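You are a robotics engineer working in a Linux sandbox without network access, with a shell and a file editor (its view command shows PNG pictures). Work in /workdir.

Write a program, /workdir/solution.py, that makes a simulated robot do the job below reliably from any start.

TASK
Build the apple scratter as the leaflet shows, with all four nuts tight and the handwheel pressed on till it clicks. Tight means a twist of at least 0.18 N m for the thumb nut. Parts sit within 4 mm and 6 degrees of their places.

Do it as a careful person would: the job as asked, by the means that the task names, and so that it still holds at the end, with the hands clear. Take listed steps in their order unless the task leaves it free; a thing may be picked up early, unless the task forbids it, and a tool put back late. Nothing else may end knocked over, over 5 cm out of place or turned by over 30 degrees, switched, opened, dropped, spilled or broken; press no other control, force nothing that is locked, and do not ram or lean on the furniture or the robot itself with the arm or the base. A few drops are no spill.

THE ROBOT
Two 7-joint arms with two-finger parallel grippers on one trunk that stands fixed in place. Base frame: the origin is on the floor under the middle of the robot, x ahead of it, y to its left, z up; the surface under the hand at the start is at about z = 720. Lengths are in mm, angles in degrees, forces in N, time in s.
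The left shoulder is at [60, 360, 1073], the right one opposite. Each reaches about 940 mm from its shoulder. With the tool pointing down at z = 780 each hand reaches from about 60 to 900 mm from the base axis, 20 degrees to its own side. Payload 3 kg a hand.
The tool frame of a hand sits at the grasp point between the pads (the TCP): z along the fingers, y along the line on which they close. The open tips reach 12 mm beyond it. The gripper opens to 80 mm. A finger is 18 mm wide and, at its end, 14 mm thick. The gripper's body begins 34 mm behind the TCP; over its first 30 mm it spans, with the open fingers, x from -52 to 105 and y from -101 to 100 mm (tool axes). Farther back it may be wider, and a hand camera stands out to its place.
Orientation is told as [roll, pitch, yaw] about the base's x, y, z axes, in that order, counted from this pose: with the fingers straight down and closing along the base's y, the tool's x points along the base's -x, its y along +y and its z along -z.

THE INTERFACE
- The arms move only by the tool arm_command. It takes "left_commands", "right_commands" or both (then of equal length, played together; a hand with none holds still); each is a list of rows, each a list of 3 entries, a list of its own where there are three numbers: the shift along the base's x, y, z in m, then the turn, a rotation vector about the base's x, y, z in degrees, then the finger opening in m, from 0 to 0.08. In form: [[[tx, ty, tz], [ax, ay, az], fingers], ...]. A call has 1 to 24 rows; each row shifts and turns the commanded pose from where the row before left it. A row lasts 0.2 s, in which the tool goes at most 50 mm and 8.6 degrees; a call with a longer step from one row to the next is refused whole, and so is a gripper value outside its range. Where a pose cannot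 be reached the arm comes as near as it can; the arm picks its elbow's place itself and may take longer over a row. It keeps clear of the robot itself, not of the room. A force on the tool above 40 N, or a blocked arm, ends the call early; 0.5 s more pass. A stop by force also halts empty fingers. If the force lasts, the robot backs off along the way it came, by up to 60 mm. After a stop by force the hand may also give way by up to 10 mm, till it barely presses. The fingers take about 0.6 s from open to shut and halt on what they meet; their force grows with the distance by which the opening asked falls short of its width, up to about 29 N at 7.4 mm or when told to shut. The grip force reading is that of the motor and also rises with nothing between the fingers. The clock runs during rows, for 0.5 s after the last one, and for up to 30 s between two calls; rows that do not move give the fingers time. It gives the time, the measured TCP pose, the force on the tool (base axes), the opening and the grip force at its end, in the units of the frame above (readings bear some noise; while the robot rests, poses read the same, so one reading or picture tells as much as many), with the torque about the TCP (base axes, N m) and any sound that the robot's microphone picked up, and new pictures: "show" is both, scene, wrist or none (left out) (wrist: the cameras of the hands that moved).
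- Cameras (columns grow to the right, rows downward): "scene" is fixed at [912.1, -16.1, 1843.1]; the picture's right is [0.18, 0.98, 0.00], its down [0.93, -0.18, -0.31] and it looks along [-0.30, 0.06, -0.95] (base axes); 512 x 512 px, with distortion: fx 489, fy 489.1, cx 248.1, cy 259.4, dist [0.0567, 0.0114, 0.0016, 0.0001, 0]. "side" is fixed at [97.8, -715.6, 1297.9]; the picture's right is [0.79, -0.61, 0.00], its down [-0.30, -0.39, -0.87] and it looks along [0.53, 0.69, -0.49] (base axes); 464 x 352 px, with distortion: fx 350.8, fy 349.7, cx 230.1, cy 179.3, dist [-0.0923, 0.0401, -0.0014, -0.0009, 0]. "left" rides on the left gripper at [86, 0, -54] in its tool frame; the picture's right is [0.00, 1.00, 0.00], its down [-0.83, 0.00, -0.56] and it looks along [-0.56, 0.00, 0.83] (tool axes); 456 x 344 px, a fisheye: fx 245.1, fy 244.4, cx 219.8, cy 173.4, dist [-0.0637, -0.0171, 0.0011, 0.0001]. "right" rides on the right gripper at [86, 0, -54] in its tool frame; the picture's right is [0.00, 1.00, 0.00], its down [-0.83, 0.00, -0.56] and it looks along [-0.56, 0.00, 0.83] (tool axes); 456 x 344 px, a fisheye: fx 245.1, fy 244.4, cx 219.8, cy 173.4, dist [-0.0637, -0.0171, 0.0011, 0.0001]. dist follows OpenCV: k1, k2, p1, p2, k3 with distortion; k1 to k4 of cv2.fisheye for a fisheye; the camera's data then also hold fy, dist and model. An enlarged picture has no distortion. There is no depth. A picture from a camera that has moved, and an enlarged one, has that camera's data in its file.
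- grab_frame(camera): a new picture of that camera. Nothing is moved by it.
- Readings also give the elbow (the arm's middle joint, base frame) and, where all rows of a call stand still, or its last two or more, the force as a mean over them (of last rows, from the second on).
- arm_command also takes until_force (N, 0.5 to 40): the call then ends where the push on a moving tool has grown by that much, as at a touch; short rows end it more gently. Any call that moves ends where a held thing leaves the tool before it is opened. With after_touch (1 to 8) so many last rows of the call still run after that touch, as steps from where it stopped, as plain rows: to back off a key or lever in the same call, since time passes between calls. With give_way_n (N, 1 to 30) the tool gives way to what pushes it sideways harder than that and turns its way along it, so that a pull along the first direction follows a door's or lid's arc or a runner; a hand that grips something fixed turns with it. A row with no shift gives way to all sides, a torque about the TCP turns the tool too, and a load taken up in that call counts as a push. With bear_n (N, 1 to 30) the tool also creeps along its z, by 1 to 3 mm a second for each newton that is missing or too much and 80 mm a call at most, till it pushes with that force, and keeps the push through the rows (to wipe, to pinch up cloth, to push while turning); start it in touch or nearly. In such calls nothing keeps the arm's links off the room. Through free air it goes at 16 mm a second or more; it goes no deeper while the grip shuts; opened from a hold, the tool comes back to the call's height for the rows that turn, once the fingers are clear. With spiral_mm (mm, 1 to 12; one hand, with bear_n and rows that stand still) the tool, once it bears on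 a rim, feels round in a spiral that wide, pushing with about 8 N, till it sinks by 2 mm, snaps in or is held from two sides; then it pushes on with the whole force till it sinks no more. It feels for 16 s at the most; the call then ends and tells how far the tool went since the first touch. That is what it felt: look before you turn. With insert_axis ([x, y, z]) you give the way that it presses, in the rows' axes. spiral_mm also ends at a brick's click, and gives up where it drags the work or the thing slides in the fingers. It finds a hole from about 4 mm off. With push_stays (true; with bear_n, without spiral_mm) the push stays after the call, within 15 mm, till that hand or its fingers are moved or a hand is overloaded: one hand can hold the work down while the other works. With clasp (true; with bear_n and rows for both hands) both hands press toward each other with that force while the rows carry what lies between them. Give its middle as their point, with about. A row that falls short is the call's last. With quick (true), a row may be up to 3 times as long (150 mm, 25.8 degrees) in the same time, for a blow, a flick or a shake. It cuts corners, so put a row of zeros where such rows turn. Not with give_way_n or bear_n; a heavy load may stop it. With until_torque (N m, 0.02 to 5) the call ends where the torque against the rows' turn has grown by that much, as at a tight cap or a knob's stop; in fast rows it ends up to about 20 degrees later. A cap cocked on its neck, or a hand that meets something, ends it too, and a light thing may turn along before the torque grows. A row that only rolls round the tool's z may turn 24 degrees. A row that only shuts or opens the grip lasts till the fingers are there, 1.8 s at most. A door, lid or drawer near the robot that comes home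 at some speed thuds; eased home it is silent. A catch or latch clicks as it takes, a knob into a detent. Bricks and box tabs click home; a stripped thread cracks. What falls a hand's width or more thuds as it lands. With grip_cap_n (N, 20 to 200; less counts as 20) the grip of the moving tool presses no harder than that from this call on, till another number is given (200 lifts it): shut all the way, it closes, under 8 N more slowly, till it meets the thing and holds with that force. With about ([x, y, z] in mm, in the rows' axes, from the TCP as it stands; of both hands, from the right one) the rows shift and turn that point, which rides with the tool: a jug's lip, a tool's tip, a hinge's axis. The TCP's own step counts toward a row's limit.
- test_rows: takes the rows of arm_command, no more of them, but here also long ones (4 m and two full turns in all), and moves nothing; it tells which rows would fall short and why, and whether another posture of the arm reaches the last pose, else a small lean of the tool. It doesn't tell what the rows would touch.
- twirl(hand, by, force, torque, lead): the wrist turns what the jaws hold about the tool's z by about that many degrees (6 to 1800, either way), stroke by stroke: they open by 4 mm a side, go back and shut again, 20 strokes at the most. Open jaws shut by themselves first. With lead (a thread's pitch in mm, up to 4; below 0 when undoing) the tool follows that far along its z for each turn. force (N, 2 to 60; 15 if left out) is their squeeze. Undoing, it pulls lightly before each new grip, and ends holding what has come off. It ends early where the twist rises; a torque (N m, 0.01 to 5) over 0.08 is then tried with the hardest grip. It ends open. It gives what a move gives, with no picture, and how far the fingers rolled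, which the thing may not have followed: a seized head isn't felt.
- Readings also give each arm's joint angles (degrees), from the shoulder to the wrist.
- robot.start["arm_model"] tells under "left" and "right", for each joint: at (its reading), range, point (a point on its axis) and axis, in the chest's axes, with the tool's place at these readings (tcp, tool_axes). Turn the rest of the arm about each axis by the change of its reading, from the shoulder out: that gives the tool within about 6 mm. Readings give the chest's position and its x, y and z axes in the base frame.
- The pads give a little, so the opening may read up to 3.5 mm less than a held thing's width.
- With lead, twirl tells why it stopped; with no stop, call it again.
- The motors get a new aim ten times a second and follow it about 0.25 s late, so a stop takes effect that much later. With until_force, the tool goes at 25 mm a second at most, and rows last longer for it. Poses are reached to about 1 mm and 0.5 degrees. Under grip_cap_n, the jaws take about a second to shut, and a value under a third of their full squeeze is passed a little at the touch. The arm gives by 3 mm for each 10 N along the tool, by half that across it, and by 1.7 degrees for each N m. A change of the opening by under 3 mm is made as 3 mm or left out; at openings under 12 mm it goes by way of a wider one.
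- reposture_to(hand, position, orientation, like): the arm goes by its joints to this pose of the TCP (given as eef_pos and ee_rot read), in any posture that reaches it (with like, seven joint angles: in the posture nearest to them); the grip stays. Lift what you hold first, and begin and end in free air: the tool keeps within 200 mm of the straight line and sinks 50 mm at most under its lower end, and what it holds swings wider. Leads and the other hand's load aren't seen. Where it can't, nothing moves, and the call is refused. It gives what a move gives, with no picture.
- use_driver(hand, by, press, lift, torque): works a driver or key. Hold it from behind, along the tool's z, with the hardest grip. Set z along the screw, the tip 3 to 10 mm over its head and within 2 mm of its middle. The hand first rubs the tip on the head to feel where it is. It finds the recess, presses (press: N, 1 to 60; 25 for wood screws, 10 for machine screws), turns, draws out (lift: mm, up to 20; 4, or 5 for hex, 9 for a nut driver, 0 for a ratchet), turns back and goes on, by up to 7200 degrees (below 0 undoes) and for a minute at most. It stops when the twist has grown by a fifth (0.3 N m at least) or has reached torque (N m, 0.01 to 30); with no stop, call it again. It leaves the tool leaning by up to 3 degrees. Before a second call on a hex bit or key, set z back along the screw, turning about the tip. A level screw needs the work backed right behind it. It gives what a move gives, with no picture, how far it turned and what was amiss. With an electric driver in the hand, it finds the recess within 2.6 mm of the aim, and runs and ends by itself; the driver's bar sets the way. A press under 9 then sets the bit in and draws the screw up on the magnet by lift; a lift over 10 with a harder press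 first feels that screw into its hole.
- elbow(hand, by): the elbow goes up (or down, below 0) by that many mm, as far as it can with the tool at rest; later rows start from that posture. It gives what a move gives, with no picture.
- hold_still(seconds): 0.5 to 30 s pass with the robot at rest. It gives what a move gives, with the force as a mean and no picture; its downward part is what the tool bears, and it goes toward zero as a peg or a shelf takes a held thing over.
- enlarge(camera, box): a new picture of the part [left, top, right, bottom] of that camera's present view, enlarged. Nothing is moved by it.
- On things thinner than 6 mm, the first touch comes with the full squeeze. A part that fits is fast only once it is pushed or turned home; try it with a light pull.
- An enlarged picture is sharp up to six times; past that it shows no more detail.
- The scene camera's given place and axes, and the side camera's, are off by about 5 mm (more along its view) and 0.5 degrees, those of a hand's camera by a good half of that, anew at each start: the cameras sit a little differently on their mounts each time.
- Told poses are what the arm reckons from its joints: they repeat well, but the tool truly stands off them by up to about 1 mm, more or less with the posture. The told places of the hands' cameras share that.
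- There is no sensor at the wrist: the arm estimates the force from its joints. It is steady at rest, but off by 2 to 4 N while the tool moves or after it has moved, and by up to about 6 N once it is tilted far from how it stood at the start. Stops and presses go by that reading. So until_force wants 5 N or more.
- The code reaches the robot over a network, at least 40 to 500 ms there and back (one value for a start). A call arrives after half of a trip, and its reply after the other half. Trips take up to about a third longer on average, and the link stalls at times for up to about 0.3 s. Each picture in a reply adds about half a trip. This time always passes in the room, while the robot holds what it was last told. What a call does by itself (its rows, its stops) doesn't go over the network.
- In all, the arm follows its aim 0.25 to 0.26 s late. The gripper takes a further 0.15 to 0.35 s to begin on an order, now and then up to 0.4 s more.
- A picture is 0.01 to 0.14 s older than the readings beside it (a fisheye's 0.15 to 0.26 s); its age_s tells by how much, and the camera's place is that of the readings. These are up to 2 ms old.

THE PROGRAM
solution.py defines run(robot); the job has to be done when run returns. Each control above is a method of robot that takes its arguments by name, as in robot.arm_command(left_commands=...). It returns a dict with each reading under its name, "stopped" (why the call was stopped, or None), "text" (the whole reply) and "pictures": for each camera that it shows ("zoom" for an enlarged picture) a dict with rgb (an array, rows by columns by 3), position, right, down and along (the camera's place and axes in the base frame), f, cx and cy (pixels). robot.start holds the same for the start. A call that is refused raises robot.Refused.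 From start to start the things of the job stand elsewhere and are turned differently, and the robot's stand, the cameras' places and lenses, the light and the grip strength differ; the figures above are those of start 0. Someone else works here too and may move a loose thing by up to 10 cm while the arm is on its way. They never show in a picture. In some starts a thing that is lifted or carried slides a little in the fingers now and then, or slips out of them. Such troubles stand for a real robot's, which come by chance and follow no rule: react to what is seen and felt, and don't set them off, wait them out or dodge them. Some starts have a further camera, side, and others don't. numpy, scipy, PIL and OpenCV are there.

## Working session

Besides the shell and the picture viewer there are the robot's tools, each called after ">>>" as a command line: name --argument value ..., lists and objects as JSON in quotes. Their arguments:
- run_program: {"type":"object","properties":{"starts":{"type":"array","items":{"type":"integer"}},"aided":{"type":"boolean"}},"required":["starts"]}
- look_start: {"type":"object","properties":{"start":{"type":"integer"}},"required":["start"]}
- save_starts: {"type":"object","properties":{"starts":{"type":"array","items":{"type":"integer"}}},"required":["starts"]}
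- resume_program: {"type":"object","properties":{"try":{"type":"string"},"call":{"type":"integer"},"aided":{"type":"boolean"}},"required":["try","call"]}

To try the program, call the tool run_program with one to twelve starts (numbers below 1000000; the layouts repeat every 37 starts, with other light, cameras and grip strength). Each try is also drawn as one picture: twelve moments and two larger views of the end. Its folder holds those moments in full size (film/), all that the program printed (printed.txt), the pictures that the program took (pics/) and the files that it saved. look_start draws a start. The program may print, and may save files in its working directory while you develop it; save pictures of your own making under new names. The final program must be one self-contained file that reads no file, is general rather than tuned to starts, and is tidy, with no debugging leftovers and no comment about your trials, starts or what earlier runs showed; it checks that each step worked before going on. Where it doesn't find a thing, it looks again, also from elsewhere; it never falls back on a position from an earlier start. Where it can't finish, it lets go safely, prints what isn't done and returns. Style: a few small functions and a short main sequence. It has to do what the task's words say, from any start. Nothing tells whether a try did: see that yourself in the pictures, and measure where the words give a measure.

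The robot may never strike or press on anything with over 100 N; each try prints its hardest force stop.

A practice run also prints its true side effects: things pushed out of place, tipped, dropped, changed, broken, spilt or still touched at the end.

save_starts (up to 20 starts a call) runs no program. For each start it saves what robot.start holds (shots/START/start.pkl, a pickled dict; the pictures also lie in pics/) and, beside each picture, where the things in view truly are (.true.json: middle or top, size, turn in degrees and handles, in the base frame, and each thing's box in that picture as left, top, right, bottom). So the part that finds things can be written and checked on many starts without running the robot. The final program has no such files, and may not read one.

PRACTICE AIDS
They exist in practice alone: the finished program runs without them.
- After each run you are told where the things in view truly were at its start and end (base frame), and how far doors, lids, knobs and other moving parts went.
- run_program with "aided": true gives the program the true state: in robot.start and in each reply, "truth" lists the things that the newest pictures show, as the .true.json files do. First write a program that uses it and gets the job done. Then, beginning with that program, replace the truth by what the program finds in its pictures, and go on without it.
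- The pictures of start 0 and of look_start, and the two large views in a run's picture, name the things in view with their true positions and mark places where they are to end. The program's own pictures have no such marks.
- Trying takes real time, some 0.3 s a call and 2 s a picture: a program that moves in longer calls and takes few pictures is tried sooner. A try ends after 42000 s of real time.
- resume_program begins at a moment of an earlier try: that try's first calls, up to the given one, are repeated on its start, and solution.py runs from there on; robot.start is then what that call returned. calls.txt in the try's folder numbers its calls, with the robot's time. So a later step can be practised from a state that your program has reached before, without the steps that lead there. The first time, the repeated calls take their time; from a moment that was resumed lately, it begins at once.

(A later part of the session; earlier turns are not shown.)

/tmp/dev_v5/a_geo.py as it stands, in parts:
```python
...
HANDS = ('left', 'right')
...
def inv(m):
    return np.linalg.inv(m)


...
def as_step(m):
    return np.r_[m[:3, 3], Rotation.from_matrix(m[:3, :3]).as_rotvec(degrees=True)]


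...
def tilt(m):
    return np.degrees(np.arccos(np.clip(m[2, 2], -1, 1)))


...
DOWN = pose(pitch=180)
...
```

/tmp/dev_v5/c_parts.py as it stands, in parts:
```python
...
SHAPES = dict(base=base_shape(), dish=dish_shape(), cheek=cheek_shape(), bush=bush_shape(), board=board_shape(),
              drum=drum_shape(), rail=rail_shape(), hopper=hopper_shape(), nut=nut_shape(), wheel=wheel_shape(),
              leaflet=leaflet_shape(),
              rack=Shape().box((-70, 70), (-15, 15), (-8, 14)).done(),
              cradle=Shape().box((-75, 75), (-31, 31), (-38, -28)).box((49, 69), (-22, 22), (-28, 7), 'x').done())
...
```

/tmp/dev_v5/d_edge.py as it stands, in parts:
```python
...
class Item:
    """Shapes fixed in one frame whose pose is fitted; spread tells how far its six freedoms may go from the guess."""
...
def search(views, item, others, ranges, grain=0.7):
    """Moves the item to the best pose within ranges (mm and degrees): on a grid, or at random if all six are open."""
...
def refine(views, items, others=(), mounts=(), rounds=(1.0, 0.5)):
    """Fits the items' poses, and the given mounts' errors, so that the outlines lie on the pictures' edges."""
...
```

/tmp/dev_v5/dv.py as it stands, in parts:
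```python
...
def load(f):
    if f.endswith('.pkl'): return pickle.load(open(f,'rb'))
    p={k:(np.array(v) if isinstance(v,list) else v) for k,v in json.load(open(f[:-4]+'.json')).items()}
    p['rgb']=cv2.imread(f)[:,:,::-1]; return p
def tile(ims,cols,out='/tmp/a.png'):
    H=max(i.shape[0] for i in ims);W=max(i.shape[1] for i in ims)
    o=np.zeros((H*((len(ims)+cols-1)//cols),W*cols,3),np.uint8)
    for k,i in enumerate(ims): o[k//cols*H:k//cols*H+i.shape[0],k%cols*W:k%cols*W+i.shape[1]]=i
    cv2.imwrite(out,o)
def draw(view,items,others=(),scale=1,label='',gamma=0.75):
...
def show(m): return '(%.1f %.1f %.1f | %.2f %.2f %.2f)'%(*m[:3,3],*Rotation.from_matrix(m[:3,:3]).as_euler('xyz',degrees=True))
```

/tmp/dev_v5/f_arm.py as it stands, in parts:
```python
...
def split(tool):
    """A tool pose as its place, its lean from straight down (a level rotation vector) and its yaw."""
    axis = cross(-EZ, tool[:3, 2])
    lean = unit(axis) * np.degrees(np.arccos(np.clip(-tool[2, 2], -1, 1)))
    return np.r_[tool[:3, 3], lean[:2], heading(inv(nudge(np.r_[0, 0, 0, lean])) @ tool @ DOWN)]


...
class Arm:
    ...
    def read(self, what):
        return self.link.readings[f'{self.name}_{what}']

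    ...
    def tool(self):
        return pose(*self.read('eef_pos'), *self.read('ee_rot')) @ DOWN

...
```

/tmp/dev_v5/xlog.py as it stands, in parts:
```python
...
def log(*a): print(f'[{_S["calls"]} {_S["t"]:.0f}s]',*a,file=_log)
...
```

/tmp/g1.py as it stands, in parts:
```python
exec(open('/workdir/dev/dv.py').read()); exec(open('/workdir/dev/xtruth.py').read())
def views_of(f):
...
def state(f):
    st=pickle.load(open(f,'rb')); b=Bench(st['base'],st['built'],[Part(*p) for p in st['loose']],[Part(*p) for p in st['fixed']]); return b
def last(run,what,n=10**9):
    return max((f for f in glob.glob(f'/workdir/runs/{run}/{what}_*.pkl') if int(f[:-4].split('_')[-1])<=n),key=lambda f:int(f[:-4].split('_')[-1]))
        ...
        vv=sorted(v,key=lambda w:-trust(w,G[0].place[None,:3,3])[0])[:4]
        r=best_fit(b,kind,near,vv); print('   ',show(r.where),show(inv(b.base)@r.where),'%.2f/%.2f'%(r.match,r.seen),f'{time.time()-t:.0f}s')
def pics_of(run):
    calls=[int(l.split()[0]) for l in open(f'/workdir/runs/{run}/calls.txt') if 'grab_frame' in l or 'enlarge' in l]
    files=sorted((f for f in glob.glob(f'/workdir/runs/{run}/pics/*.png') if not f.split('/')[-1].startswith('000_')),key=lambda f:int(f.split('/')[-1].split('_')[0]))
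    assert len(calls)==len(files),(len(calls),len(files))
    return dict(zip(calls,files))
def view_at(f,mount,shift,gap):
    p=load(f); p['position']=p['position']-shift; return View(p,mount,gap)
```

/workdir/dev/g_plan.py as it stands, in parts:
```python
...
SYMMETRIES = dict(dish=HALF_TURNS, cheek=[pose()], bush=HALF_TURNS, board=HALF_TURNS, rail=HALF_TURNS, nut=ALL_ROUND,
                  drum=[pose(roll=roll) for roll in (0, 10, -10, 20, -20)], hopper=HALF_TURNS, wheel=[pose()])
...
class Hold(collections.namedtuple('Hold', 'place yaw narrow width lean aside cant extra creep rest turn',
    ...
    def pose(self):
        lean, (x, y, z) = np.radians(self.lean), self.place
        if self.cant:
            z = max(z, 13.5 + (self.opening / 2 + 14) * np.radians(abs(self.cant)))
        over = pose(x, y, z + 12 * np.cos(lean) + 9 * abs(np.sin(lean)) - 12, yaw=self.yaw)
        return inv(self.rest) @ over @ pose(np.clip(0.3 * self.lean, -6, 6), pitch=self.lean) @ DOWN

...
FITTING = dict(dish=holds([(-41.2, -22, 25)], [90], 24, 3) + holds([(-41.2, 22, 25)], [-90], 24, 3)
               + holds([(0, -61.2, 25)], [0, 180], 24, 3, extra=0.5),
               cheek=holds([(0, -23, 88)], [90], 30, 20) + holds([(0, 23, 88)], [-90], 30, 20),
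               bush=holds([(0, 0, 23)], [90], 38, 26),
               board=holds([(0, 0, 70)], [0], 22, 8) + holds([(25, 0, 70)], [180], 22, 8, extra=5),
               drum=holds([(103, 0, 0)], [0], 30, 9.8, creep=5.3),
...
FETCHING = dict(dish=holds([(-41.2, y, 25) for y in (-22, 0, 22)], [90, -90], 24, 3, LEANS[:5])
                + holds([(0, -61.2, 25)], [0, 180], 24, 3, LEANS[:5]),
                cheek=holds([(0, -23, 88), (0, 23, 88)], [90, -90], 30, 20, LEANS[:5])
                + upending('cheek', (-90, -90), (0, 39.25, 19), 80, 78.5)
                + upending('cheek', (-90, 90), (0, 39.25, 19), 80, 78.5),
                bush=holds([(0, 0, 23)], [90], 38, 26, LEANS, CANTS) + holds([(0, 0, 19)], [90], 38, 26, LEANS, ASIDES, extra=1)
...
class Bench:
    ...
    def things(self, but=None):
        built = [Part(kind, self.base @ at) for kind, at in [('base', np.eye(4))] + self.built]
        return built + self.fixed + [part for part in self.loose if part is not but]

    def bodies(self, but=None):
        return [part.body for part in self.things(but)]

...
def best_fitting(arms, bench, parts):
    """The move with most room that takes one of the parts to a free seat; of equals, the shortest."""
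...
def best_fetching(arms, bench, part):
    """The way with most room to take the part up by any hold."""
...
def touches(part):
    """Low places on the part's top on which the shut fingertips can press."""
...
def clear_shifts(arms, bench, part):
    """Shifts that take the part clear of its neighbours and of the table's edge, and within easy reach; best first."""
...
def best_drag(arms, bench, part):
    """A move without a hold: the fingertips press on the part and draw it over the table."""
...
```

```bash
cd /workdir; grep -A8 "^\[1218 .*FIT" runs/028_start5/log.txt | cut -c1-420;  grep -A8 "^\[1271 .*FIT" runs/028_start5/log.txt | cut -c1-330; grep -A5 "^\[168 .*FIT" runs/028_start4/log.txt | sed 's/the force on the tool changed.*heard//' | cut -c1-330; grep -A4 "^\[161 .*STAGE" runs/028_start20/log.txt| sed 's/the force on the tool changed.*heard//' | cut -c1-330; grep -A3 "STAGE nut" runs/028_start13/log.txt | sed 's/the force on the tool changed.*heard//' | grep -v sight| cut -c1-260 | sed -n '5,44p'
```

```text
[1218 2304s] FIT hopper right score 6.6 from (623.3 -274.6 719.4 | -0.0 -0.0 173.2) tool (623.3 -274.6 769.4 | 0.0 0.0 -6.8) open 80 l0 o0 c0 t0 to (616.5 111.8 861.8 | 0.0 0.0 81.1)
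[1226 2319s]    #163 aim [-0.19 -0.08 -0.54  0.03 -0.01  0.14] m=0.75/0.21
[1231 2326s]    #164 sight [ 1.37  1.15  0.35 -0.   -0.    0.05] m=0.75/0.51
[1238 2339s]       arm_command in ['back_off', 'must_go'] STOP stopped in row 7 (right hand): the force on the tool passed its limit at 40 N (the readings are from after the stop); the commanded pose is now the measured one heard None F [0.1, -2.0, -2.2] T [0.21, 0.04, 0.04] at [624.1, -274.0, 794.4]
[1238 2339s] TROUBLE in pick the right hand was stopped: stopped in row 7 (right hand): the force on the tool passed its limit at 40 N (the readings are from after the stop); the commanded pose is now the measured one
[1262 2372s]    #165 survey [-0.02 -0.87  0.53  0.    0.   -0.15] m=0.62/1.53
[1262 2372s] GUESSES hopper 0.73(623,-273,0,0) 0.52(641,-300,0,0) 0.48(647,-252,0,0) 0.45(608,-300,0,0) 0.45(665,-279,0,0) 0.42(614,-243,0,0) 0.40(616,112,142,0)
[1271 2388s] BEST hopper (623.9 -272.0 720.0 | 0.0 0.0 173.2) m=0.74/1.63
[1271 2388s] FOUND [] built 10 base (615.6 112.1 719.7 | 0.0 0.0 -98.9) nut(618,-43,0) nut(761,-65,0) wheel(381,162,-91) nut(501,-42,-135) nut(401,-119,-45) hopper(624,-272,173) leaflet(901,90,-0) rack(600,359,-0) rack(598,399,0) cradle(790,325,-90)
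[1271 2388s] FIT hopper right score 6.6 from (623.9 -272.0 720.0 | 0.0 0.0 173.2) tool (623.9 -272.0 770.0 | -0.0 -0.0 -6.8) open 80 l0 o0 c0 t0 to (615.6 112.1 861.7 | 0.0 0.0 81.1)
[1275 2396s]    #166 aim [-0.    0.61 -0.64  0.02 -0.    0.12] m=0.76/0.21
[1280 2402s]    #167 sight [ 1.09  0.27  0.01 -0.    0.   -0.03] m=0.74/0.51
[1286 2411s]    #168 feel gap 77.4 [ 6.36  0.48 15.02 -0.11 -7.05 -0.37] m=0.29/0.36 [ 5.37  0.38  4.77  0.1  -3.95 -0.45] m=0.32/0.39
[1286 2411s] TROUBLE in pick the hopper has turned in the fingers
[1289 2414s]    #169 feel gap 77.4 [ 0.45  0.26 16.12 -0.01 -5.71 -0.1 ] m=0.28/0.40 [ 5.07 -0.06  4.12  0.07 -4.51 -0.39] m=0.34/0.39
[1289 2414s] TROUBLE in lay_down the hopper has turned in the fingers
[1290 2416s]       arm_command in ['clear_hands', 'put_back'] STOP stopped in row 5 (right hand): the force on the tool changed by as much as was asked; the commanded pose now lies on the row's line, as far along as the tool go heard None F [0.4, -0.9, -1.6] T [0.12, -0.05, 0.07] at [624.6, -271.4, 791.8]
[1316 2461s]    #170 survey [ 0.54  0.89  1.07 -0.    0.   -0.27] m=0.67/1.30
[168 391s] FIT dish left score 4.7 from (504.6 470.7 720.0 | 0.0 0.0 121.8) tool (501.6 517.3 745.0 | 0.0 -0.0 -148.2) open 24 l0 o0 c0 t0 to (632.5 48.1 735.6 | -0.0 0.0 88.2)
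[176 408s]    #18 sight [-2.13  0.43  0.4  -0.   -0.    0.14] m=0.74/0.53
[179 414s]       arm_command in ['pick', 'descend'] STOP stopped in row 4 (left hand):  None F [-1.1, -0.6, -0.5] T [-0.02, -0.28, 0.02] at [499.3, 517.4, 762.5]
[186 427s]       arm_command in ['pick', 'descend'] STOP stopped in row 4 (left hand):  None F [0.6, -0.3, 1.5] T [-0.27, 0.06, -0.16] at [499.7, 517.4, 762.3]
[187 428s] TROUBLE in pick the hand does not get at the dish
[213 482s]    #19 survey [-0.04 -0.26 -0.13  0.   -0.    0.14] m=0.70/4.37
[161 323s] STAGE rail right score 7.6 from (290.4 -246.8 719.4 | 0.0 0.0 51.8) tool (295.1 -250.6 737.4 | -0.0 40.0 -38.2) open 32 l40 o0 c0 t0 to (400.0 -340.0 720.0 | 0.0 0.0 0.0)
[167 354s]    #12 sight [-0.4  -0.32  0.03  0.    0.   -0.03] m=0.89/0.36
[171 362s]       arm_command in ['pick', 'descend'] STOP stopped in row 8 (right hand):  None F [0.0, 1.7, 0.6] T [-0.26, -0.09, 0.21] at [294.9, -251.4, 741.0]
[174 366s]       arm_command in ['pick', 'descend'] STOP stopped in row 8 (right hand):  None F [0.2, 1.7, 0.3] T [-0.26, -0.14, 0.27] at [295.3, -250.7, 740.7]
[175 367s] TROUBLE in pick the hand does not get at the rail
[77 150s] STAGE nut right score 7.2 from (809.5 -6.7 720.1 | -0.0 -0.0 0.0) tool (805.2 -10.9 743.4 | 8.0 -20.0 45.0) open 38 l-20 o0 c-8 t0 to (339.9 39.9 720.0 | 0.0 0.0 180.0)
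[96 192s]    #7 feel gap 27.0 [ 2.1   0.03 -2.7   0.22  0.09 -0.15] m=0.71/0.40 [ 0.68 -0.08 -1.54  0.24 -0.16 -0.17] m=0.72/0.40
[97 196s]       arm_command in ['lay_down', 'travel'] STOP None heard thud F [0.5, 1.4, -0.9] T [-0.2, 0.11, 0.26] at [777.9, -19.1, 866.4]
--
[171 363s] STAGE nut right score -4.5 from (742.1 29.2 741.9 | -180.0 -0.0 154.7) tool (744.2 23.7 738.2 | 0.0 -27.0 109.7) open 38 l-27 o0 c0 t75 to (340.1 -270.6 738.1 | -180.0 -75.0 90.0)
[181 388s]       arm_command in ['pick', 'descend'] STOP stopped in row 6 (right hand):  None F [0.2, 1.1, -0.6] T [-0.37, 0.03, 0.28] at [745.6, 23.2, 748.3]
[186 397s]       arm_command in ['pick', 'descend'] STOP stopped in row 6 (right hand):  None F [-0.1, 0.4, -0.7] T [-0.28, 0.17, 0.34] at [745.7, 23.8, 748.4]
--
[228 463s] STAGE nut right score 1.1 from (743.2 25.9 741.8 | -180.0 -0.0 -52.0) tool (745.6 20.5 738.1 | -0.0 -27.0 113.0) open 38 l-27 o0 c0 t75 to (340.1 -270.6 738.1 | -180.0 -75.0 90.0)
[242 518s]       arm_command in ['pick', 'descend'] STOP stopped in row 7 (right hand):  None F [1.3, -0.2, -0.2] T [-0.08, 0.17, 0.13] at [745.5, 24.1, 747.7]
[246 524s]       arm_command in ['pick', 'descend'] STOP stopped in row 6 (right hand):  None F [0.0, 0.5, 1.2] T [-0.43, 0.08, 0.26] at [745.2, 24.0, 747.7]
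--
[289 593s] STAGE nut right score -4.4 from (742.8 26.2 742.3 | -180.0 -0.0 -28.0) tool (744.6 20.5 738.6 | -0.0 -27.0 107.0) open 38 l-27 o0 c0 t75 to (340.1 -270.6 738.1 | -180.0 -75.0 90.0)
[302 642s]       arm_command in ['pick', 'descend'] STOP stopped in row 6 (right hand):  None F [0.6, 0.0, -0.4] T [-0.06, 0.16, 0.25] at [745.3, 24.4, 749.3]
[306 648s]       arm_command in ['pick', 'descend'] STOP stopped in row 7 (right hand):  None F [1.1, -0.9, 1.1] T [-0.28, 0.2, 0.25] at [745.6, 22.4, 747.9]
--
[347 710s] STAGE nut right score -5.0 from (742.6 26.6 741.9 | 180.0 -0.0 92.0) tool (744.4 20.9 738.1 | 0.0 48.0 -73.0) open 38 l48 o0 c0 t75 to (630.6 -459.9 738.1 | 180.0 -75.0 180.0)
[361 763s]       arm_command in ['pick', 'descend'] STOP stopped in row 7 (right hand):  None F [-0.2, 1.9, -0.3] T [-0.37, 0.18, 0.48] at [745.5, 22.0, 745.6]
[366 771s]       arm_command in ['pick', 'descend'] STOP stopped in row 7 (right hand):  None F [-0.3, 1.4, 0.7] T [-0.37, 0.1, 0.36] at [746.3, 22.0, 745.6]
--
[551 1110s] STAGE nut right score -1.7 from (742.3 25.7 741.9 | -180.0 -0.0 -154.7) tool (743.4 19.9 738.1 | 0.0 -27.0 100.3) open 38 l-27 o0 c0 t75 to (340.1 -270.6 738.1 | -180.0 -75.0 90.0)
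[561 1142s]       arm_command in ['pick', 'descend'] STOP stopped in row 5 (right hand):  None F [-0.7, 1.3, 1.8] T [-0.44, 0.11, 0.26] at [744.3, 23.7, 750.1]
[565 1148s]       arm_command in ['pick', 'descend'] STOP stopped in row 6 (right hand):  None F [-0.1, 1.3, 0.5] T [-0.47, 0.13, 0.34] at [744.2, 23.6, 749.9]
--
[606 1221s] STAGE nut right score -1.7 from (741.0 25.9 741.8 | 180.0 0.0 125.3) tool (743.1 20.4 738.0 | 0.0 48.0 -69.7) open 38 l48 o0 c0 t75 to (630.6 -459.9 738.1 | 180.0 -75.0 180.0)
[619 1269s]       arm_command in ['pick', 'descend'] STOP stopped in row 7 (right hand):  None F [1.0, 1.6, 0.1] T [-0.38, 0.15, 0.44] at [746.9, 21.9, 744.2]
[622 1273s]       arm_command in ['pick', 'descend'] STOP stopped in row 7 (right hand):  None F [0.6, 2.2, 0.1] T [-0.52, 0.22, 0.46] at [746.3, 21.9, 744.0]
--
[664 1338s] STAGE nut right score -5.7 from (742.4 25.5 742.0 | 180.0 0.0 100.0) tool (743.5 19.7 738.3 | -0.0 -27.0 100.0) open 38 l-27 o0 c0 t75 to (340.1 -270.6 738.1 | -180.0 -75.0 90.0)
[676 1380s]       arm_command in ['pick', 'descend'] STOP stopped in row 6 (right hand):  None F [1.0, 0.5, 0.9] T [-0.43, 0.13, 0.37] at [744.6, 23.4, 750.0]
[679 1383s]       arm_command in ['pick', 'descend'] STOP stopped in row 6 (right hand):  None F [1.1, -1.1, 1.6] T [-0.36, 0.23, 0.28] at [745.1, 23.6, 749.8]
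--
[1914 4027s] STAGE nut right score -3.9 from (743.2 -7.9 728.5 | 0.0 -67.0 -87.1) tool (742.7 0.3 739.6 | 0.0 35.0 -87.1) open 38 l35 o0 c0 t0 to (630.2 -119.9 728.5 | 0.0 -67.0 0.0)
[1927 4061s]    #234 feel gap 24.8 [-0.13  0.79 -0.15 -0.03  3.65  0.07] m=0.92/0.32 [-0.07  0.77 -0.16 -0.03  3.17  0.09] m=0.92/0.32
[1932 4075s]    #235 feel gap 24.8 [ 0.09  0.24 -0.07 -0.01  0.3   0.07] m=0.94/0.33 [ 0.09  0.24 -0.07 -0.01  0.3   0.07] m=0.94/0.33
--
[1976 4146s] STAGE nut left score 10.1 from (631.1 -119.4 730.6 | -1.5 -64.3 1.6) tool (611.4 -119.9 742.3 | 14.0 -23.0 -12.0) open 38 l-27 o0 c0 t52.0 to (540.1 -82.9 722.4 | 0.0 -15.0 -90.0)
[1982 4173s]       drift 28 -> 10 z 969 [ 13.   2.  10. 136. -21.  32.  35.] [ 23.   2.   0. 136. -21.  32.  35.]
[1993 4190s]    #239 feel gap 26.3 [-3.58 -0.43  3.55  0.02 -4.49  0.02] m=0.87/0.14 [-0.81 -0.39  1.72  0.04  0.22  0.05] m=0.89/0.21
```

```bash
cd /workdir; python3 - <<'E'
import cv2,numpy as np,re
def d(run,call,what):
    L=open(f'/workdir/runs/{run}/log.txt').read().split('\n')
    i=[k for k,l in enumerate(L) if l.startswith(f'[{call} ') and ('STAGE' in l or 'FIT' in l)][0]
    ns=[int(re.search(r'#(\d+)',l)[1]) for l in L[i:i+12] if f' {what} ' in l and '#' in l]
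    return cv2.resize(cv2.imread(f'/workdir/runs/{run}/d{ns[0]:03d}.jpg'),(450,340))
r1=np.hstack([cv2.imread('runs/028_start13/best_171.jpg'),d('028_start13',228,'sight')])
r2=np.hstack([d('028_start0',409,'feel'),d('028_start6',363,'feel'),d('028_start18',1524,'feel')])
r2=cv2.copyMakeBorder(r2,0,0,0,r1.shape[1]-r2.shape[1],0)
f=sorted(__import__('glob').glob('runs/028_start18/film/11_*.png'))[0]; im=cv2.imread(f); print(f,im.shape)
cv2.imwrite('/tmp/a.png',np.vstack([r1,r2]))
E
grep "^\[171 .*FOUND" runs/028_start13/log.txt; grep -B3 -A3 "SLIP nut" runs/028_start18/log.txt | cut -c1-400;  ls runs/028_start18/film
```

```text
[101 212s]    #10 sight [ 0.42 -0.4  -0.01  0.   -0.    0.  ] m=0.83/0.47
[109 227s]    #11 feel gap 26.7 [ 0.02 -0.12 -0.04 -0.01  0.05 -0.01] m=0.90/0.34 [ 0.02 -0.12 -0.04 -0.01  0.05 -0.01] m=0.90/0.34
[110 230s]       arm_command in ['lay_down', 'travel'] STOP None heard thud F [0.3, 1.1, 0.4] T [0.05, 0.17, 0.07] at [672.4, -67.3, 835.1]
[110 230s] SLIP nut 9 (687.7 -52.6 821.7 | 1.1 -2.7 -96.8)
[111 232s] TROUBLE in lay_down harness slip
[136 281s]    #12 survey [-0.65  0.11 -0.69  0.    0.    0.12] m=0.71/4.27
[136 281s] GUESSES nut 0.35(749,45,0,67) 0.44(929,306,0,180) 0.33(755,117,0,67) 0.34(758,147,0,67) 0.40(794,243,0,67) 0.25(749,51,20,180) 0.32(755,135,20,67)
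00_0s.png
01_94s.png
02_289s.png
03_761s.png
04_1182s.png
05_1806s.png
06_2885s.png
07_3553s.png
08_4380s.png
09_5383s.png
10_6646s.png
11_7984s.png[ WARN:0@0.026] global loadsave.cpp:275 findDecoder imread_('runs/028_start13/best_171.jpg'): can't open/read file: check file path/integrity
Traceback (most recent call last):
  File "<stdin>", line 7, in <module>
ValueError: all the input arrays must have same number of dimensions, but the array at index 0 has 1 dimension(s) and the array at index 1 has 3 dimension(s)
```

View /tmp/a.png

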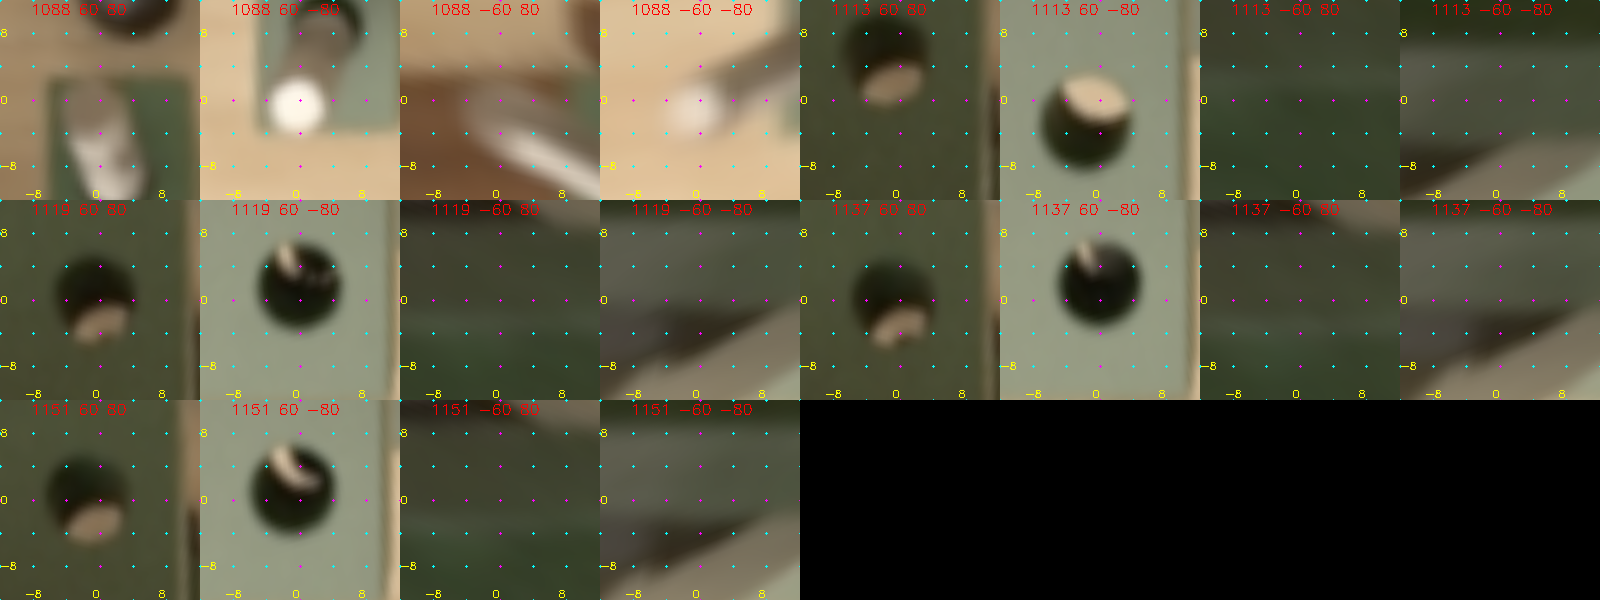

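```bash
cd /workdir; ls runs/028_start13/best_* | head -4; python3 - <<'E'
import cv2,numpy as np,re,glob
def d(run,call,what):
    L=open(f'/workdir/runs/{run}/log.txt').read().split('\n')
    i=[k for k,l in enumerate(L) if l.startswith(f'[{call} ') and ('STAGE' in l or 'FIT' in l)][0]
    ns=[int(re.search(r'#(\d+)',l)[1]) for l in L[i:i+12] if f' {what} ' in l and '#' in l]
    return cv2.resize(cv2.imread(f'/workdir/runs/{run}/d{ns[0]:03d}.jpg'),(450,340))
r1=np.hstack([cv2.imread('runs/028_start13/best_228.jpg'),d('028_start13',228,'sight')])
r2=np.hstack([d('028_start0',409,'feel'),d('028_start6',363,'feel'),d('028_start18',1524,'feel')])
r2=cv2.copyMakeBorder(r2,0,0,0,r1.shape[1]-r2.shape[1],0)
r3=np.hstack([cv2.resize(cv2.imread(f'runs/028_start18/film/{n}.png'),(r1.shape[1]//2,r1.shape[1]//2*cv2.imread(f'runs/028_start18/film/{n}.png').shape[0]//cv2.imread(f'runs/028_start18/film/{n}.png').shape[1])) for n in ('02_289s','11_7984s')])
cv2.imwrite('/tmp/a.png',np.vstack([r1,r2,r3]))
E
grep "^\[228 .*FOUND" runs/028_start13/log.txt
```

```text
runs/028_start13/best_1097.jpg
runs/028_start13/best_1302.jpg
runs/028_start13/best_1315.jpg
runs/028_start13/best_138.jpg
[228 463s] FOUND [] built 0 base (625.8 111.4 720.8 | 0.0 0.0 -91.3) hopper(573,-249,9) cheek(552,299,82) cheek(581,232,-92) dish(672,579,140) board(549,360,-0) board(549,400,0) drum(741,325,-90) rail(383,-54,88) rail(421,102,2) bush(547,-49,42) bush(374,-116,134) nut(581,-105,-0) nut(712,-50,-0) nut(639,-40,180) wheel(380,-422,90) nut(743,26,-52) leaflet(854,162,1) rack(549,360,-0) rack(549,400,0) cradle(741,325,-90)
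```

View /tmp/a.png

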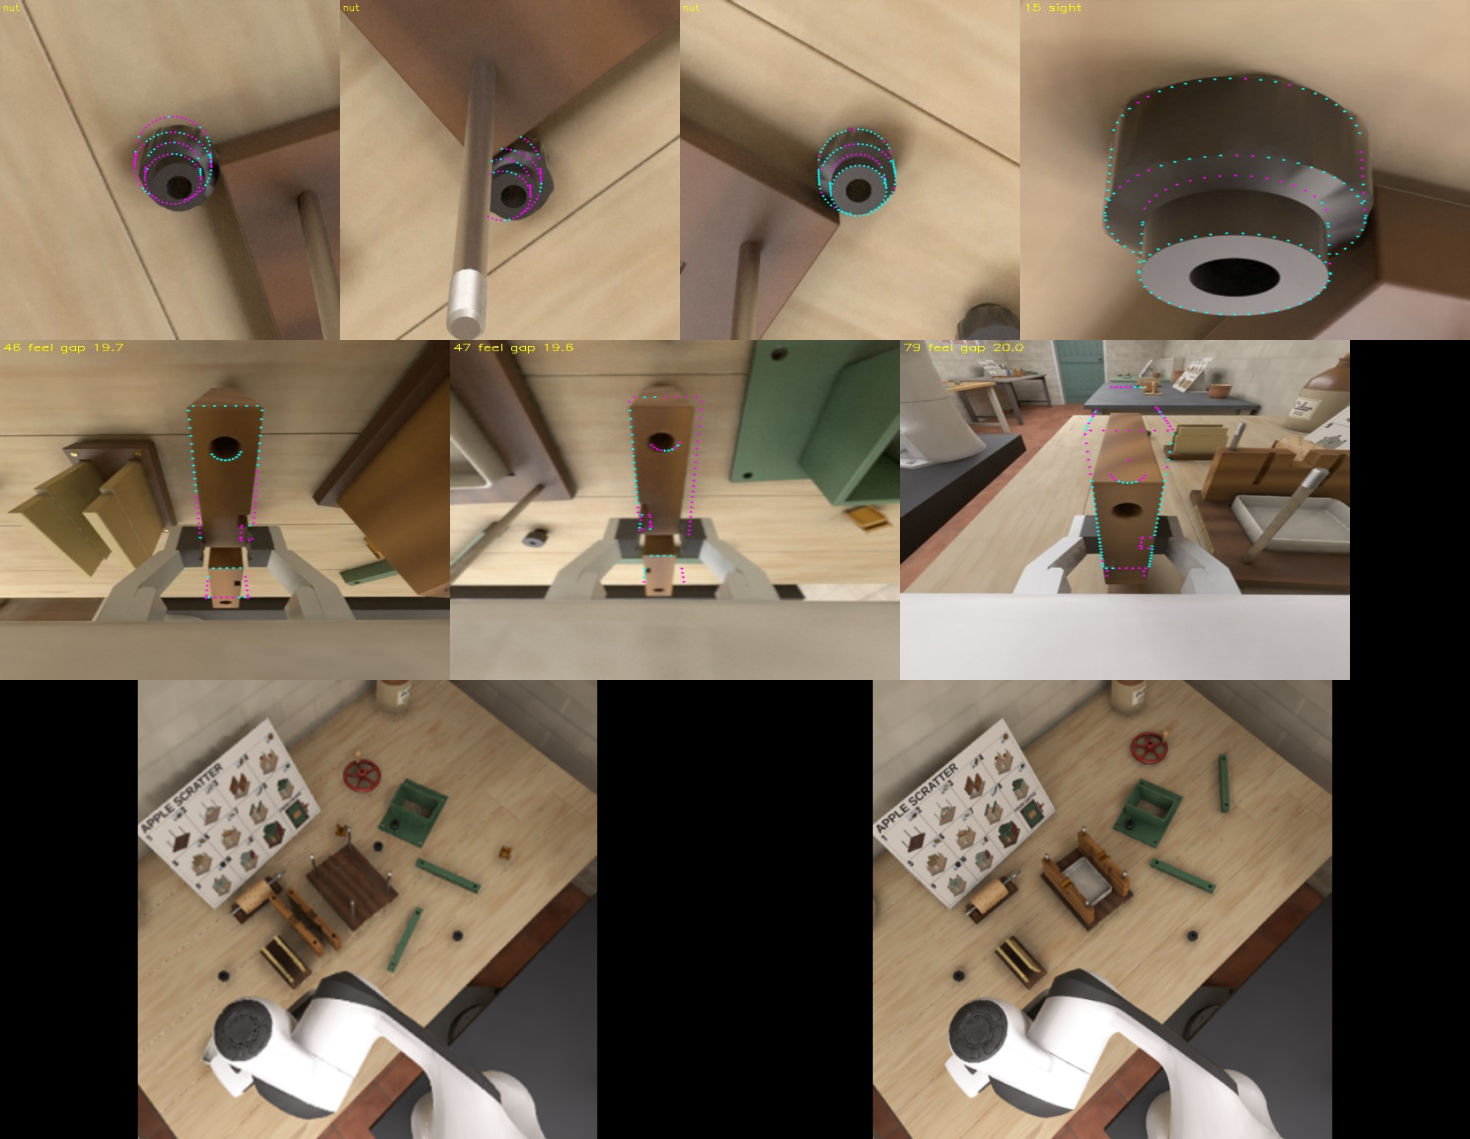

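```bash
cd /workdir; cat > /tmp/d8.py <<'E'
exec(open('/tmp/p6.py').read()); exec(open('/tmp/g1.py').read())
import warnings; warnings.simplefilter('ignore')
CASES=(('028_start0','bush',9999),('028_start3','cheek',9999),('028_start6','cheek',9999),('028_start20','nut',161),('028_start20','nut',9999),('028_start13','nut',228),('028_start11','wheel',1490),('028_start11','wheel',9999),('028_start18','board',9999),('028_start4','cheek',502),('028_start8','board',687),('028_start18','cheek',1242))
def odd(b,kind): return max((p for p in b.loose if p.kind==kind),key=lambda p:tilt(p.pose))
if sys.argv[0].endswith('d8.py'):
  for run,kind,n in CASES:
    b=state(last(run,'state',n)); p=odd(b,kind); t=time.time()
    print(run,len(b.built),kind,show(p.pose),'fit %.1f'%best_fitting(arms,b,[p]).score,'fetch %.1f'%best_fetching(arms,b,p).score,'drag %.1f'%best_drag(arms,b,p).score,'shifts',len(clear_shifts(arms,b,p)),'touches',len(touches(p)),[(q.kind,*map(int,q.pose[:2,3])) for q in b.things(p) if np.linalg.norm((q.pose-p.pose)[:2,3])<170][:7],'%.0fs'%(time.time()-t))
E
python3 /tmp/d8.py; python3 - <<'E'
import cv2,numpy as np
cv2.imwrite('/tmp/a.png',np.vstack([cv2.imread('/workdir/runs/028_start0/best_573.jpg'),cv2.imread(sorted(__import__('glob').glob('/workdir/runs/028_start18/best_21*.jpg'))[0])]))
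E
```

```text
Traceback (most recent call last):
  File "/tmp/d8.py", line 7, in <module>
    b=state(last(run,'state',n)); p=odd(b,kind); t=time.time()
                                    ~~~^^^^^^^^
  File "/tmp/d8.py", line 4, in odd
    def odd(b,kind): return max((p for p in b.loose if p.kind==kind),key=lambda p:tilt(p.pose))
                            ~~~^^^^^^^^^^^^^^^^^^^^^^^^^^^^^^^^^^^^^^^^^^^^^^^^^^^^^^^^^^^^^^^^
ValueError: max() iterable argument is empty
```

View /tmp/a.png

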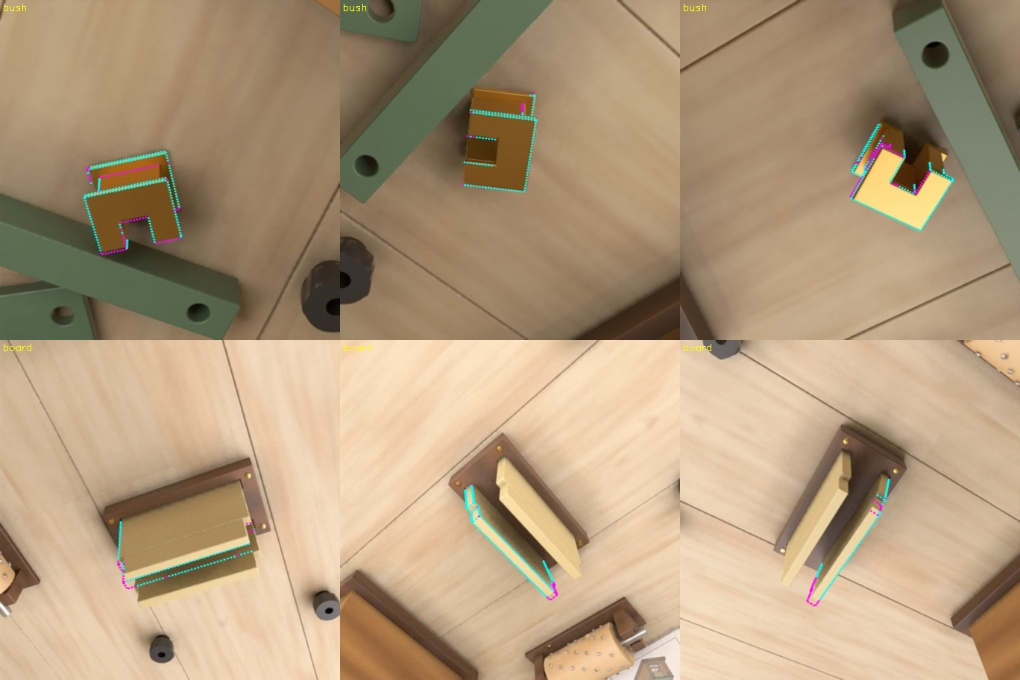

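```bash
cd /workdir; python3 /tmp/steps.py 028_start18 | sed 's/{BEST nut[^}]*}//g; s/{drift[^}]*}//g' | tr -s ' ' | cut -c1-420 | tail -n +24 | head -12; grep "FOUND" runs/028_start0/log.txt | tail -1 | cut -c1-400; grep -n "bush" runs/028_start0/log.txt | grep -v GUESS | cut -c1-130 | grep -v FOUND| sed -n '3,16p'
```

```text
2100 4830s F board l 6.6 | sight 0.30 !!the board is not where it was {BEST board (600.1 360.7 736.1 | 10.5 0.5 179.8) m=0.71/1.29} !!no way to take a board to its place !!no way to take a board to its place !!no way to take a board to its place !!no way to take a board to its place !!no way to take a board to its place STOP:r13 the force on the tool pa !!the right hand was stopped: stopped in row 13 !!no way to take
[1995 4959s] FOUND ['bush'] built 4 base (624.1 47.3 721.1 | 0.0 0.0 -102.3) hopper(526,-296,30) board(550,310,-0) board(550,349,-0) drum(741,274,-91) rail(508,-144,90) wheel(811,-306,-126) nut(640,-143,0) nut(341,-196,-0) rail(381,-21,-135) nut(560,479,-180) nut(680,-239,180) leaflet(842,50,-0) rack(550,310,-0) rack(550,349,-0) cradle(741,274,-91)
115:[560 1178s] BEST bush (613.0 -8.6 806.3 | 0.0 -0.0 -103.8) m=0.10/1.00
116:[573 1210s] BEST bush (540.8 -119.2 735.6 | 80.5 -88.3 42.3) m=0.72/0.97
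117:[586 1253s] BEST bush (633.9 108.0 822.0 | -0.0 -0.0 -102.9) m=0.08/1.27
120:[621 1332s] BEST bush (612.5 -8.3 818.4 | -0.0 0.0 -102.0) m=0.08/1.40
121:[633 1363s] BEST bush (540.7 -119.0 735.4 | 81.8 -88.2 41.0) m=0.72/0.97
122:[646 1408s] BEST bush (706.1 -44.5 754.1 | 90.0 0.0 -99.6) m=0.05/0.72
124:[646 1408s] FIT bush left score 5.4 from (316.9 -87.5 720.1 | -0.0 0.0 97.2) tool (316.9 -87.5 743.1 | -0.0 -0.0 7.2) open 38 
137:[688 1507s] TROUBLE in next_move no way to take a bush to its place
140:[729 1577s] BEST bush (628.7 104.3 805.9 | 0.0 0.0 -102.8) m=0.13/1.01
142:[743 1611s] BEST bush (598.1 321.8 747.1 | 90.0 0.0 -52.4) m=0.18/0.41
143:[754 1646s] BEST bush (592.7 355.2 769.4 | 180.0 -0.0 102.4) m=0.11/1.01
146:[790 1740s] BEST bush (704.3 18.7 844.2 | 41.9 -90.0 0.0) m=0.11/1.29
147:[803 1786s] BEST bush (553.0 356.2 742.1 | 0.0 0.0 89.9) m=0.09/0.82
148:[816 1824s] BEST bush (634.2 107.8 823.1 | -0.0 -0.0 -103.5) m=0.07/1.25
```

```bash
cd /workdir; grep -h -B1 -A1 "passed its limit\|was blocked" runs/02[678]_start*/log.txt | sed 's/(the readings are from.*heard//' | grep -v "^--" | grep -v TROUBLE | cut -c1-230 | head -40
```

```text
[983 2386s]    #185 sight [-0.51  0.63 -0.18  0.   -0.   -0.08] m=0.79/0.59
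[988 2395s]       arm_command in ['pick', 'fingers'] STOP stopped in row 1 (right hand): the force on the tool passed its limit at 40 N  None F [-0.3, -0.8, -1.2] T [0.03, 0.15, 0.01] at [376.7, 180.4, 742.3]
[990 2398s]    #186 feel gap 25.6 [ 0.11  1.08  3.12 -0.05 -0.19 -0.03] m=0.78/0.37 [ 0.1   1.08  3.15 -0.06 -0.2  -0.04] m=0.78/0.37
[1086 2639s]    #194 feel gap 23.6 [ 0.98 -0.25 -0.67 -0.03 -0.75 -0.02] m=0.30/0.39 [ -8.31  -0.92   7.22   0.12 -11.55   0.12] m=0.34/0.38
[1087 2641s]       arm_command in ['aim', 'settle'] STOP stopped in row 5 (right hand): the arm was blocked; the commanded pose is now the measured one heard None F [-3.9, 3.3, 0.7] T [-0.12, -0.07, -0.27] at [626.3, -121.6, 833.8
[926 2070s]    #185 sight [ 0.07  0.26 -0.25  0.   -0.    0.03] m=0.78/0.59
[930 2076s]       arm_command in ['pick', 'fingers'] STOP stopped in row 1 (right hand): the force on the tool passed its limit at 40 N  None F [-1.1, 2.4, 8.1] T [-0.46, 0.19, -0.18] at [397.9, -259.7, 742.3]
[932 2078s]    #186 feel gap 25.6 [ 0.34 -0.35  2.49 -0.17 -0.24 -0.27] m=0.77/0.37 [ 0.34 -0.35  2.51 -0.18 -0.26 -0.27] m=0.77/0.37
[175 436s]    #18 sight [ 0.45  1.03  0.15 -0.    0.   -0.05] m=0.72/0.47
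[179 445s]       arm_command in ['pick', 'descend'] STOP stopped in row 6 (right hand): the arm was blocked (hand on something outside); the commanded pose is now the measured one heard None F [-1.4, -2.2, 0.2] T [0.14, -0.17, -0.
[183 451s]       arm_command in ['descend', 'settle'] STOP stopped in row 4 (right hand): the arm was blocked; the commanded pose is now the measured one heard None F [-1.0, -2.3, -0.2] T [0.22, -0.09, 0.21] at [907.4, -267.2, 758
[240 611s]    #20 sight [-0.28  0.59 -0.44 -0.    0.   -0.02] m=0.70/0.46
[245 620s]       arm_command in ['descend', 'settle'] STOP stopped in row 2 (right hand): the arm was blocked; the commanded pose is now the measured one heard None F [-1.2, -1.9, 1.0] T [0.12, -0.16, 0.27] at [905.0, -264.6, 759.
[172 341s]    #18 sight [-0.97  1.08  0.79  0.   -0.   -0.05] m=0.77/0.54
[174 347s]       arm_command in ['drag'] STOP stopped in row 10 (right hand): the force on the tool passed its limit at 40 N  None F [-2.6, 0.2, -0.6] T [-0.19, -0.39, -0.01] at [895.0, -248.0, 747.6]
[175 350s]       BEAR [827.4, -248.4, 747.6] [1.8, 1.8, 10.0]
[130 252s]    #8 sight [ 0.1   0.25 -0.    0.    0.    0.  ] m=0.72/0.38
[137 265s]       arm_command in ['pick', 'descend'] STOP stopped in row 4 (left hand): the arm was blocked (hand on something outside); the commanded pose is now the measured one heard None F [-0.3, -0.8, -2.7] T [-0.15, -0.04, -0
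[142 272s]       arm_command in ['pick', 'descend'] STOP stopped in row 5 (left hand): the arm was blocked; the commanded pose is now the measured one heard None F [0.4, -0.3, -0.7] T [-0.16, 0.1, 0.0] at [862.1, 21.1, 763.1]
[1973 3781s]    #202 feel gap 24.9 [-0.07  0.22 -0.05 -0.01 -0.02  0.  ] m=0.94/0.33 [-0.07  0.22 -0.05 -0.01 -0.02  0.  ] m=0.94/0.33
[1974 3782s]       arm_command in ['aim', 'settle'] STOP stopped in row 2 (right hand): the force on the tool passed its limit at 40 N  None F [-0.2, 2.5, 1.9] T [-0.31, 0.13, -0.04] at [747.1, 0.8, 921.4]
[140 319s]    #14 sight [-0.65  0.56 -0.16  0.    0.   -0.  ] m=0.80/0.53
[144 327s]       arm_command in ['pick', 'descend'] STOP stopped in row 8 (right hand): the arm was blocked; the commanded pose is now the measured one heard None F [1.6, 1.2, 1.0] T [-0.37, -0.2, -0.06] at [831.5, -30.2, 748.4]
[147 332s]    #15 feel gap 24.7 [ 0.6   0.14  0.6  -0.21 -0.2   0.13] m=0.76/0.39 [ 0.26  0.15  0.86 -0.22 -0.12  0.13] m=0.76/0.39
[1058 2168s]       BEAR [620.4, 222.3, 753.6] [0.5, -2.3, -3.6]
[1058 2168s]       arm_command in ['drag'] STOP stopped in row 7 (left hand): the force on the tool passed its limit at 40 N  None F [0.5, -2.3, -3.6] T [-0.28, 0.35, 0.12] at [620.4, 222.3, 753.6]
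[1060 2171s]    #100 sight [-2.1  -6.94  0.02  0.    0.    3.68] m=0.16/0.37
[1629 3448s]       BEAR [773.3, -488.2, 734.8] [-7.3, 0.5, 7.3]
[1629 3448s]       arm_command in ['drag'] STOP stopped in row 4 (right hand): the force on the tool passed its limit at 40 N  None F [-7.3, 0.5, 7.3] T [-0.08, -0.02, 0.12] at [773.3, -488.2, 734.8]
[1631 3450s]    #224 sight [ 6.34 -3.81  0.01 -0.   -0.   -1.54] m=0.05/0.38
[1660 3825s]       arm_command in ['lay_down'] STOP stopped in row 8 (right hand): the force on the tool changed by as much as was asked; the commanded pose now lies on the row's line, as far along as the tool go heard None F [3.5
[1662 3829s]       arm_command in ['back_off', 'must_go'] STOP stopped in row 7 (right hand): the arm was blocked; the commanded pose is now the measured one heard None F [4.4, 2.6, 2.4] T [-0.18, 0.06, 0.13] at [439.6, -65.9, 858
[1689 3876s]    #111 survey [ 0.16 -0.38 -0.8   0.    0.   -0.25] m=0.70/3.22
[2887 6752s] BEST nut (776.7 -673.7 742.0 | 180.0 -0.0 120.0) m=0.00/1.86
[2895 6783s]       arm_command in ['views_from', 'must_go'] STOP stopped in row 13 (right hand): the force on the tool passed its limit at 48 N  None F [0.2, -0.8, 0.2] T [-0.09, 0.05, -0.05] at [395.5, -719.8, 1008.4]
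[2919 6821s]    #156 survey [0.13 0.   0.32 0.   0.   0.03] m=0.67/2.30
[3372 7955s] GUESSES nut 0.32(458,-669,0,67) 0.43(923,-690,0,90) 0.39(923,-690,0,67) 0.37(722,-681,0,90) 0.37(923,-690,0,180) 0.36(719,-684,0,180) 0.36(923,-690,0,0)
[3381 7979s]       arm_command in ['views_from', 'must_go'] STOP stopped in row 9 (right hand): the force on the tool passed its limit at 40 N  None F [0.6, -0.2, 0.5] T [-0.26, 0.01, -0.08] at [458.7, -713.3, 1011.0]
[3383 7984s] END cpu 2154
[1231 2326s]    #164 sight [ 1.37  1.15  0.35 -0.   -0.    0.05] m=0.75/0.51
```

```bash
cd /workdir; cp -r dev /tmp/dev_v5b; cat > /tmp/f1.py <<'E'
exec(open('/workdir/dev/dv.py').read()); exec(open('/tmp/g1.py').read())
import re,warnings; warnings.simplefilter('ignore')
def case(run,call,nth):
    st=pickle.load(open(last(run,'state',call),'rb')); b=state(last(run,'state',call))
    L=open(f'/workdir/runs/{run}/log.txt').read().split('\n')
    i=[k for k,l in enumerate(L) if l.startswith(f'[{call} ') and ('STAGE' in l or 'FIT' in l)][0]
    w=L[i].split(); kind,h=w[3],HANDS.index(w[4])
    part=pose(*[float(x) for x in re.search(r'from \((.*?)\)',L[i])[1].replace('|','').split()]); tool=pose(*[float(x) for x in re.search(r'tool \((.*?)\)',L[i])[1].replace('|','').split()])@DOWN
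    l=[l for l in L[i:i+60] if ' feel ' in l][nth]; c=int(l[1:].split()[0]); gap=float(re.search(r'gap (\S+)',l)[1])
    m=Item([],np.eye(4),np.zeros(6)); m.pose=st['mounts'][h]
    v=view_at(pics_of(run)[c],m,np.median(st['shifts'][h],0),gap)
    b.loose=[p for p in b.loose if np.abs(p.pose-part)[:3,3].max()>3]
    grips=[inv(hd.pose) for hd in FITTING[kind]+FETCHING[kind]]; grip=min((inv(tool)@part@s for s in SYMMETRIES[kind]),key=lambda g:min(np.abs(g-x).max() for x in grips))
    return v,kind,grip,b.bodies()
CASES=[('028_start0',409,0),('028_start6',363,0),('028_start18',1524,0),('028_start18',1524,1),('028_start5',1271,0),('028_start11',483,0)]
if sys.argv[0].endswith('f1.py'):
  ims=[]
  for c in CASES:
    v,kind,grip,others=case(*c); res=[]; t=time.time()
    for pitch,z in itertools.product(range(-45,46,9),(0,8)):
        it=Item([(SHAPES[kind],grip)],v.tool@pose(z=z,pitch=pitch),(2,1,2,.5,3,.7))
        search([v],it,others,np.array((9,0,6,0,6,0)),1.5); it.guess=it.pose
        refine([v],[it],others,rounds=(2,1,.5)); res.append(it)
    res.sort(key=lambda i:-i.match)
    print(c,'%.1fs'%(time.time()-t)); [print('    ',as_step(inv(v.tool)@i.pose),'%.2f/%.2f'%(i.match,i.seen)) for i in res[:4]]
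    ims.append(cv2.resize(draw(v,res[:1],others),(456,344)))
  tile(ims,3)
E
python3 /tmp/f1.py
```

```text
('028_start0', 409, 0) 0.8s
     [ 1.71 -0.09 17.17 -0.01 -0.04  0.07] 0.92/0.17
     [ 1.78 -0.09 17.12 -0.01 -0.01  0.07] 0.92/0.17
     [ 1.75 -0.09 17.1  -0.01  0.02  0.07] 0.92/0.17
     [  0.12   0.21   6.01   0.03 -12.28  -0.13] 0.47/0.12
('028_start6', 363, 0) 1.2s
     [ 2.19 -0.39 20.32 -0.01  0.52 -0.  ] 0.73/0.17
     [ -0.14   0.04   9.63   0.03 -13.12  -0.16] 0.46/0.13
     [ -0.01   0.1    7.73   0.02 -15.    -0.18] 0.45/0.12
     [ -0.22   0.03   7.73   0.03 -16.06  -0.11] 0.44/0.12
('028_start18', 1524, 0) 1.2s
     [-10.33   0.21  -3.48   0.05  -2.06   0.06] 0.51/0.19
     [ 6.92  0.23 -1.69  0.01 -0.18  0.17] 0.50/0.15
     [ 5.5   0.23 -1.35  0.03  2.26 -0.22] 0.47/0.16
     [ 1.03  0.4   0.21  0.01  2.63 -0.04] 0.46/0.18
('028_start18', 1524, 1) 0.5s
     [-10.34   0.19  -1.55  -0.05   0.19   0.14] 0.42/0.19
     [-11.52   0.4   -5.89   0.03  -5.41  -0.13] 0.42/0.17
     [-10.24   0.29   0.09  -0.13   1.88   0.07] 0.40/0.22
     [-14.38  -0.58   3.15   0.23  -0.13  -0.44] 0.37/0.19
('028_start5', 1271, 0) 1.1s
     [ 3.23  0.37 18.03  0.15 -4.05 -0.43] 0.44/0.43
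     [-3.39  0.12 16.49  0.2   6.45 -0.45] 0.34/0.54
     [ 4.66  0.79  6.32  0.11 -3.87 -0.31] 0.32/0.39
     [ -6.78   0.14  12.34   0.08 -24.43  -0.22] 0.30/0.39
('028_start11', 483, 0) 0.7s
     [-0.82  0.01  1.84  0.08 -0.59 -0.02] 0.90/0.27
     [-0.87  0.01  1.89  0.08 -0.59 -0.03] 0.90/0.27
     [-1.39  0.05  1.89  0.08  0.38 -0.07] 0.90/0.29
     [-1.16  0.05  1.72  0.08  0.29 -0.08] 0.90/0.29
```

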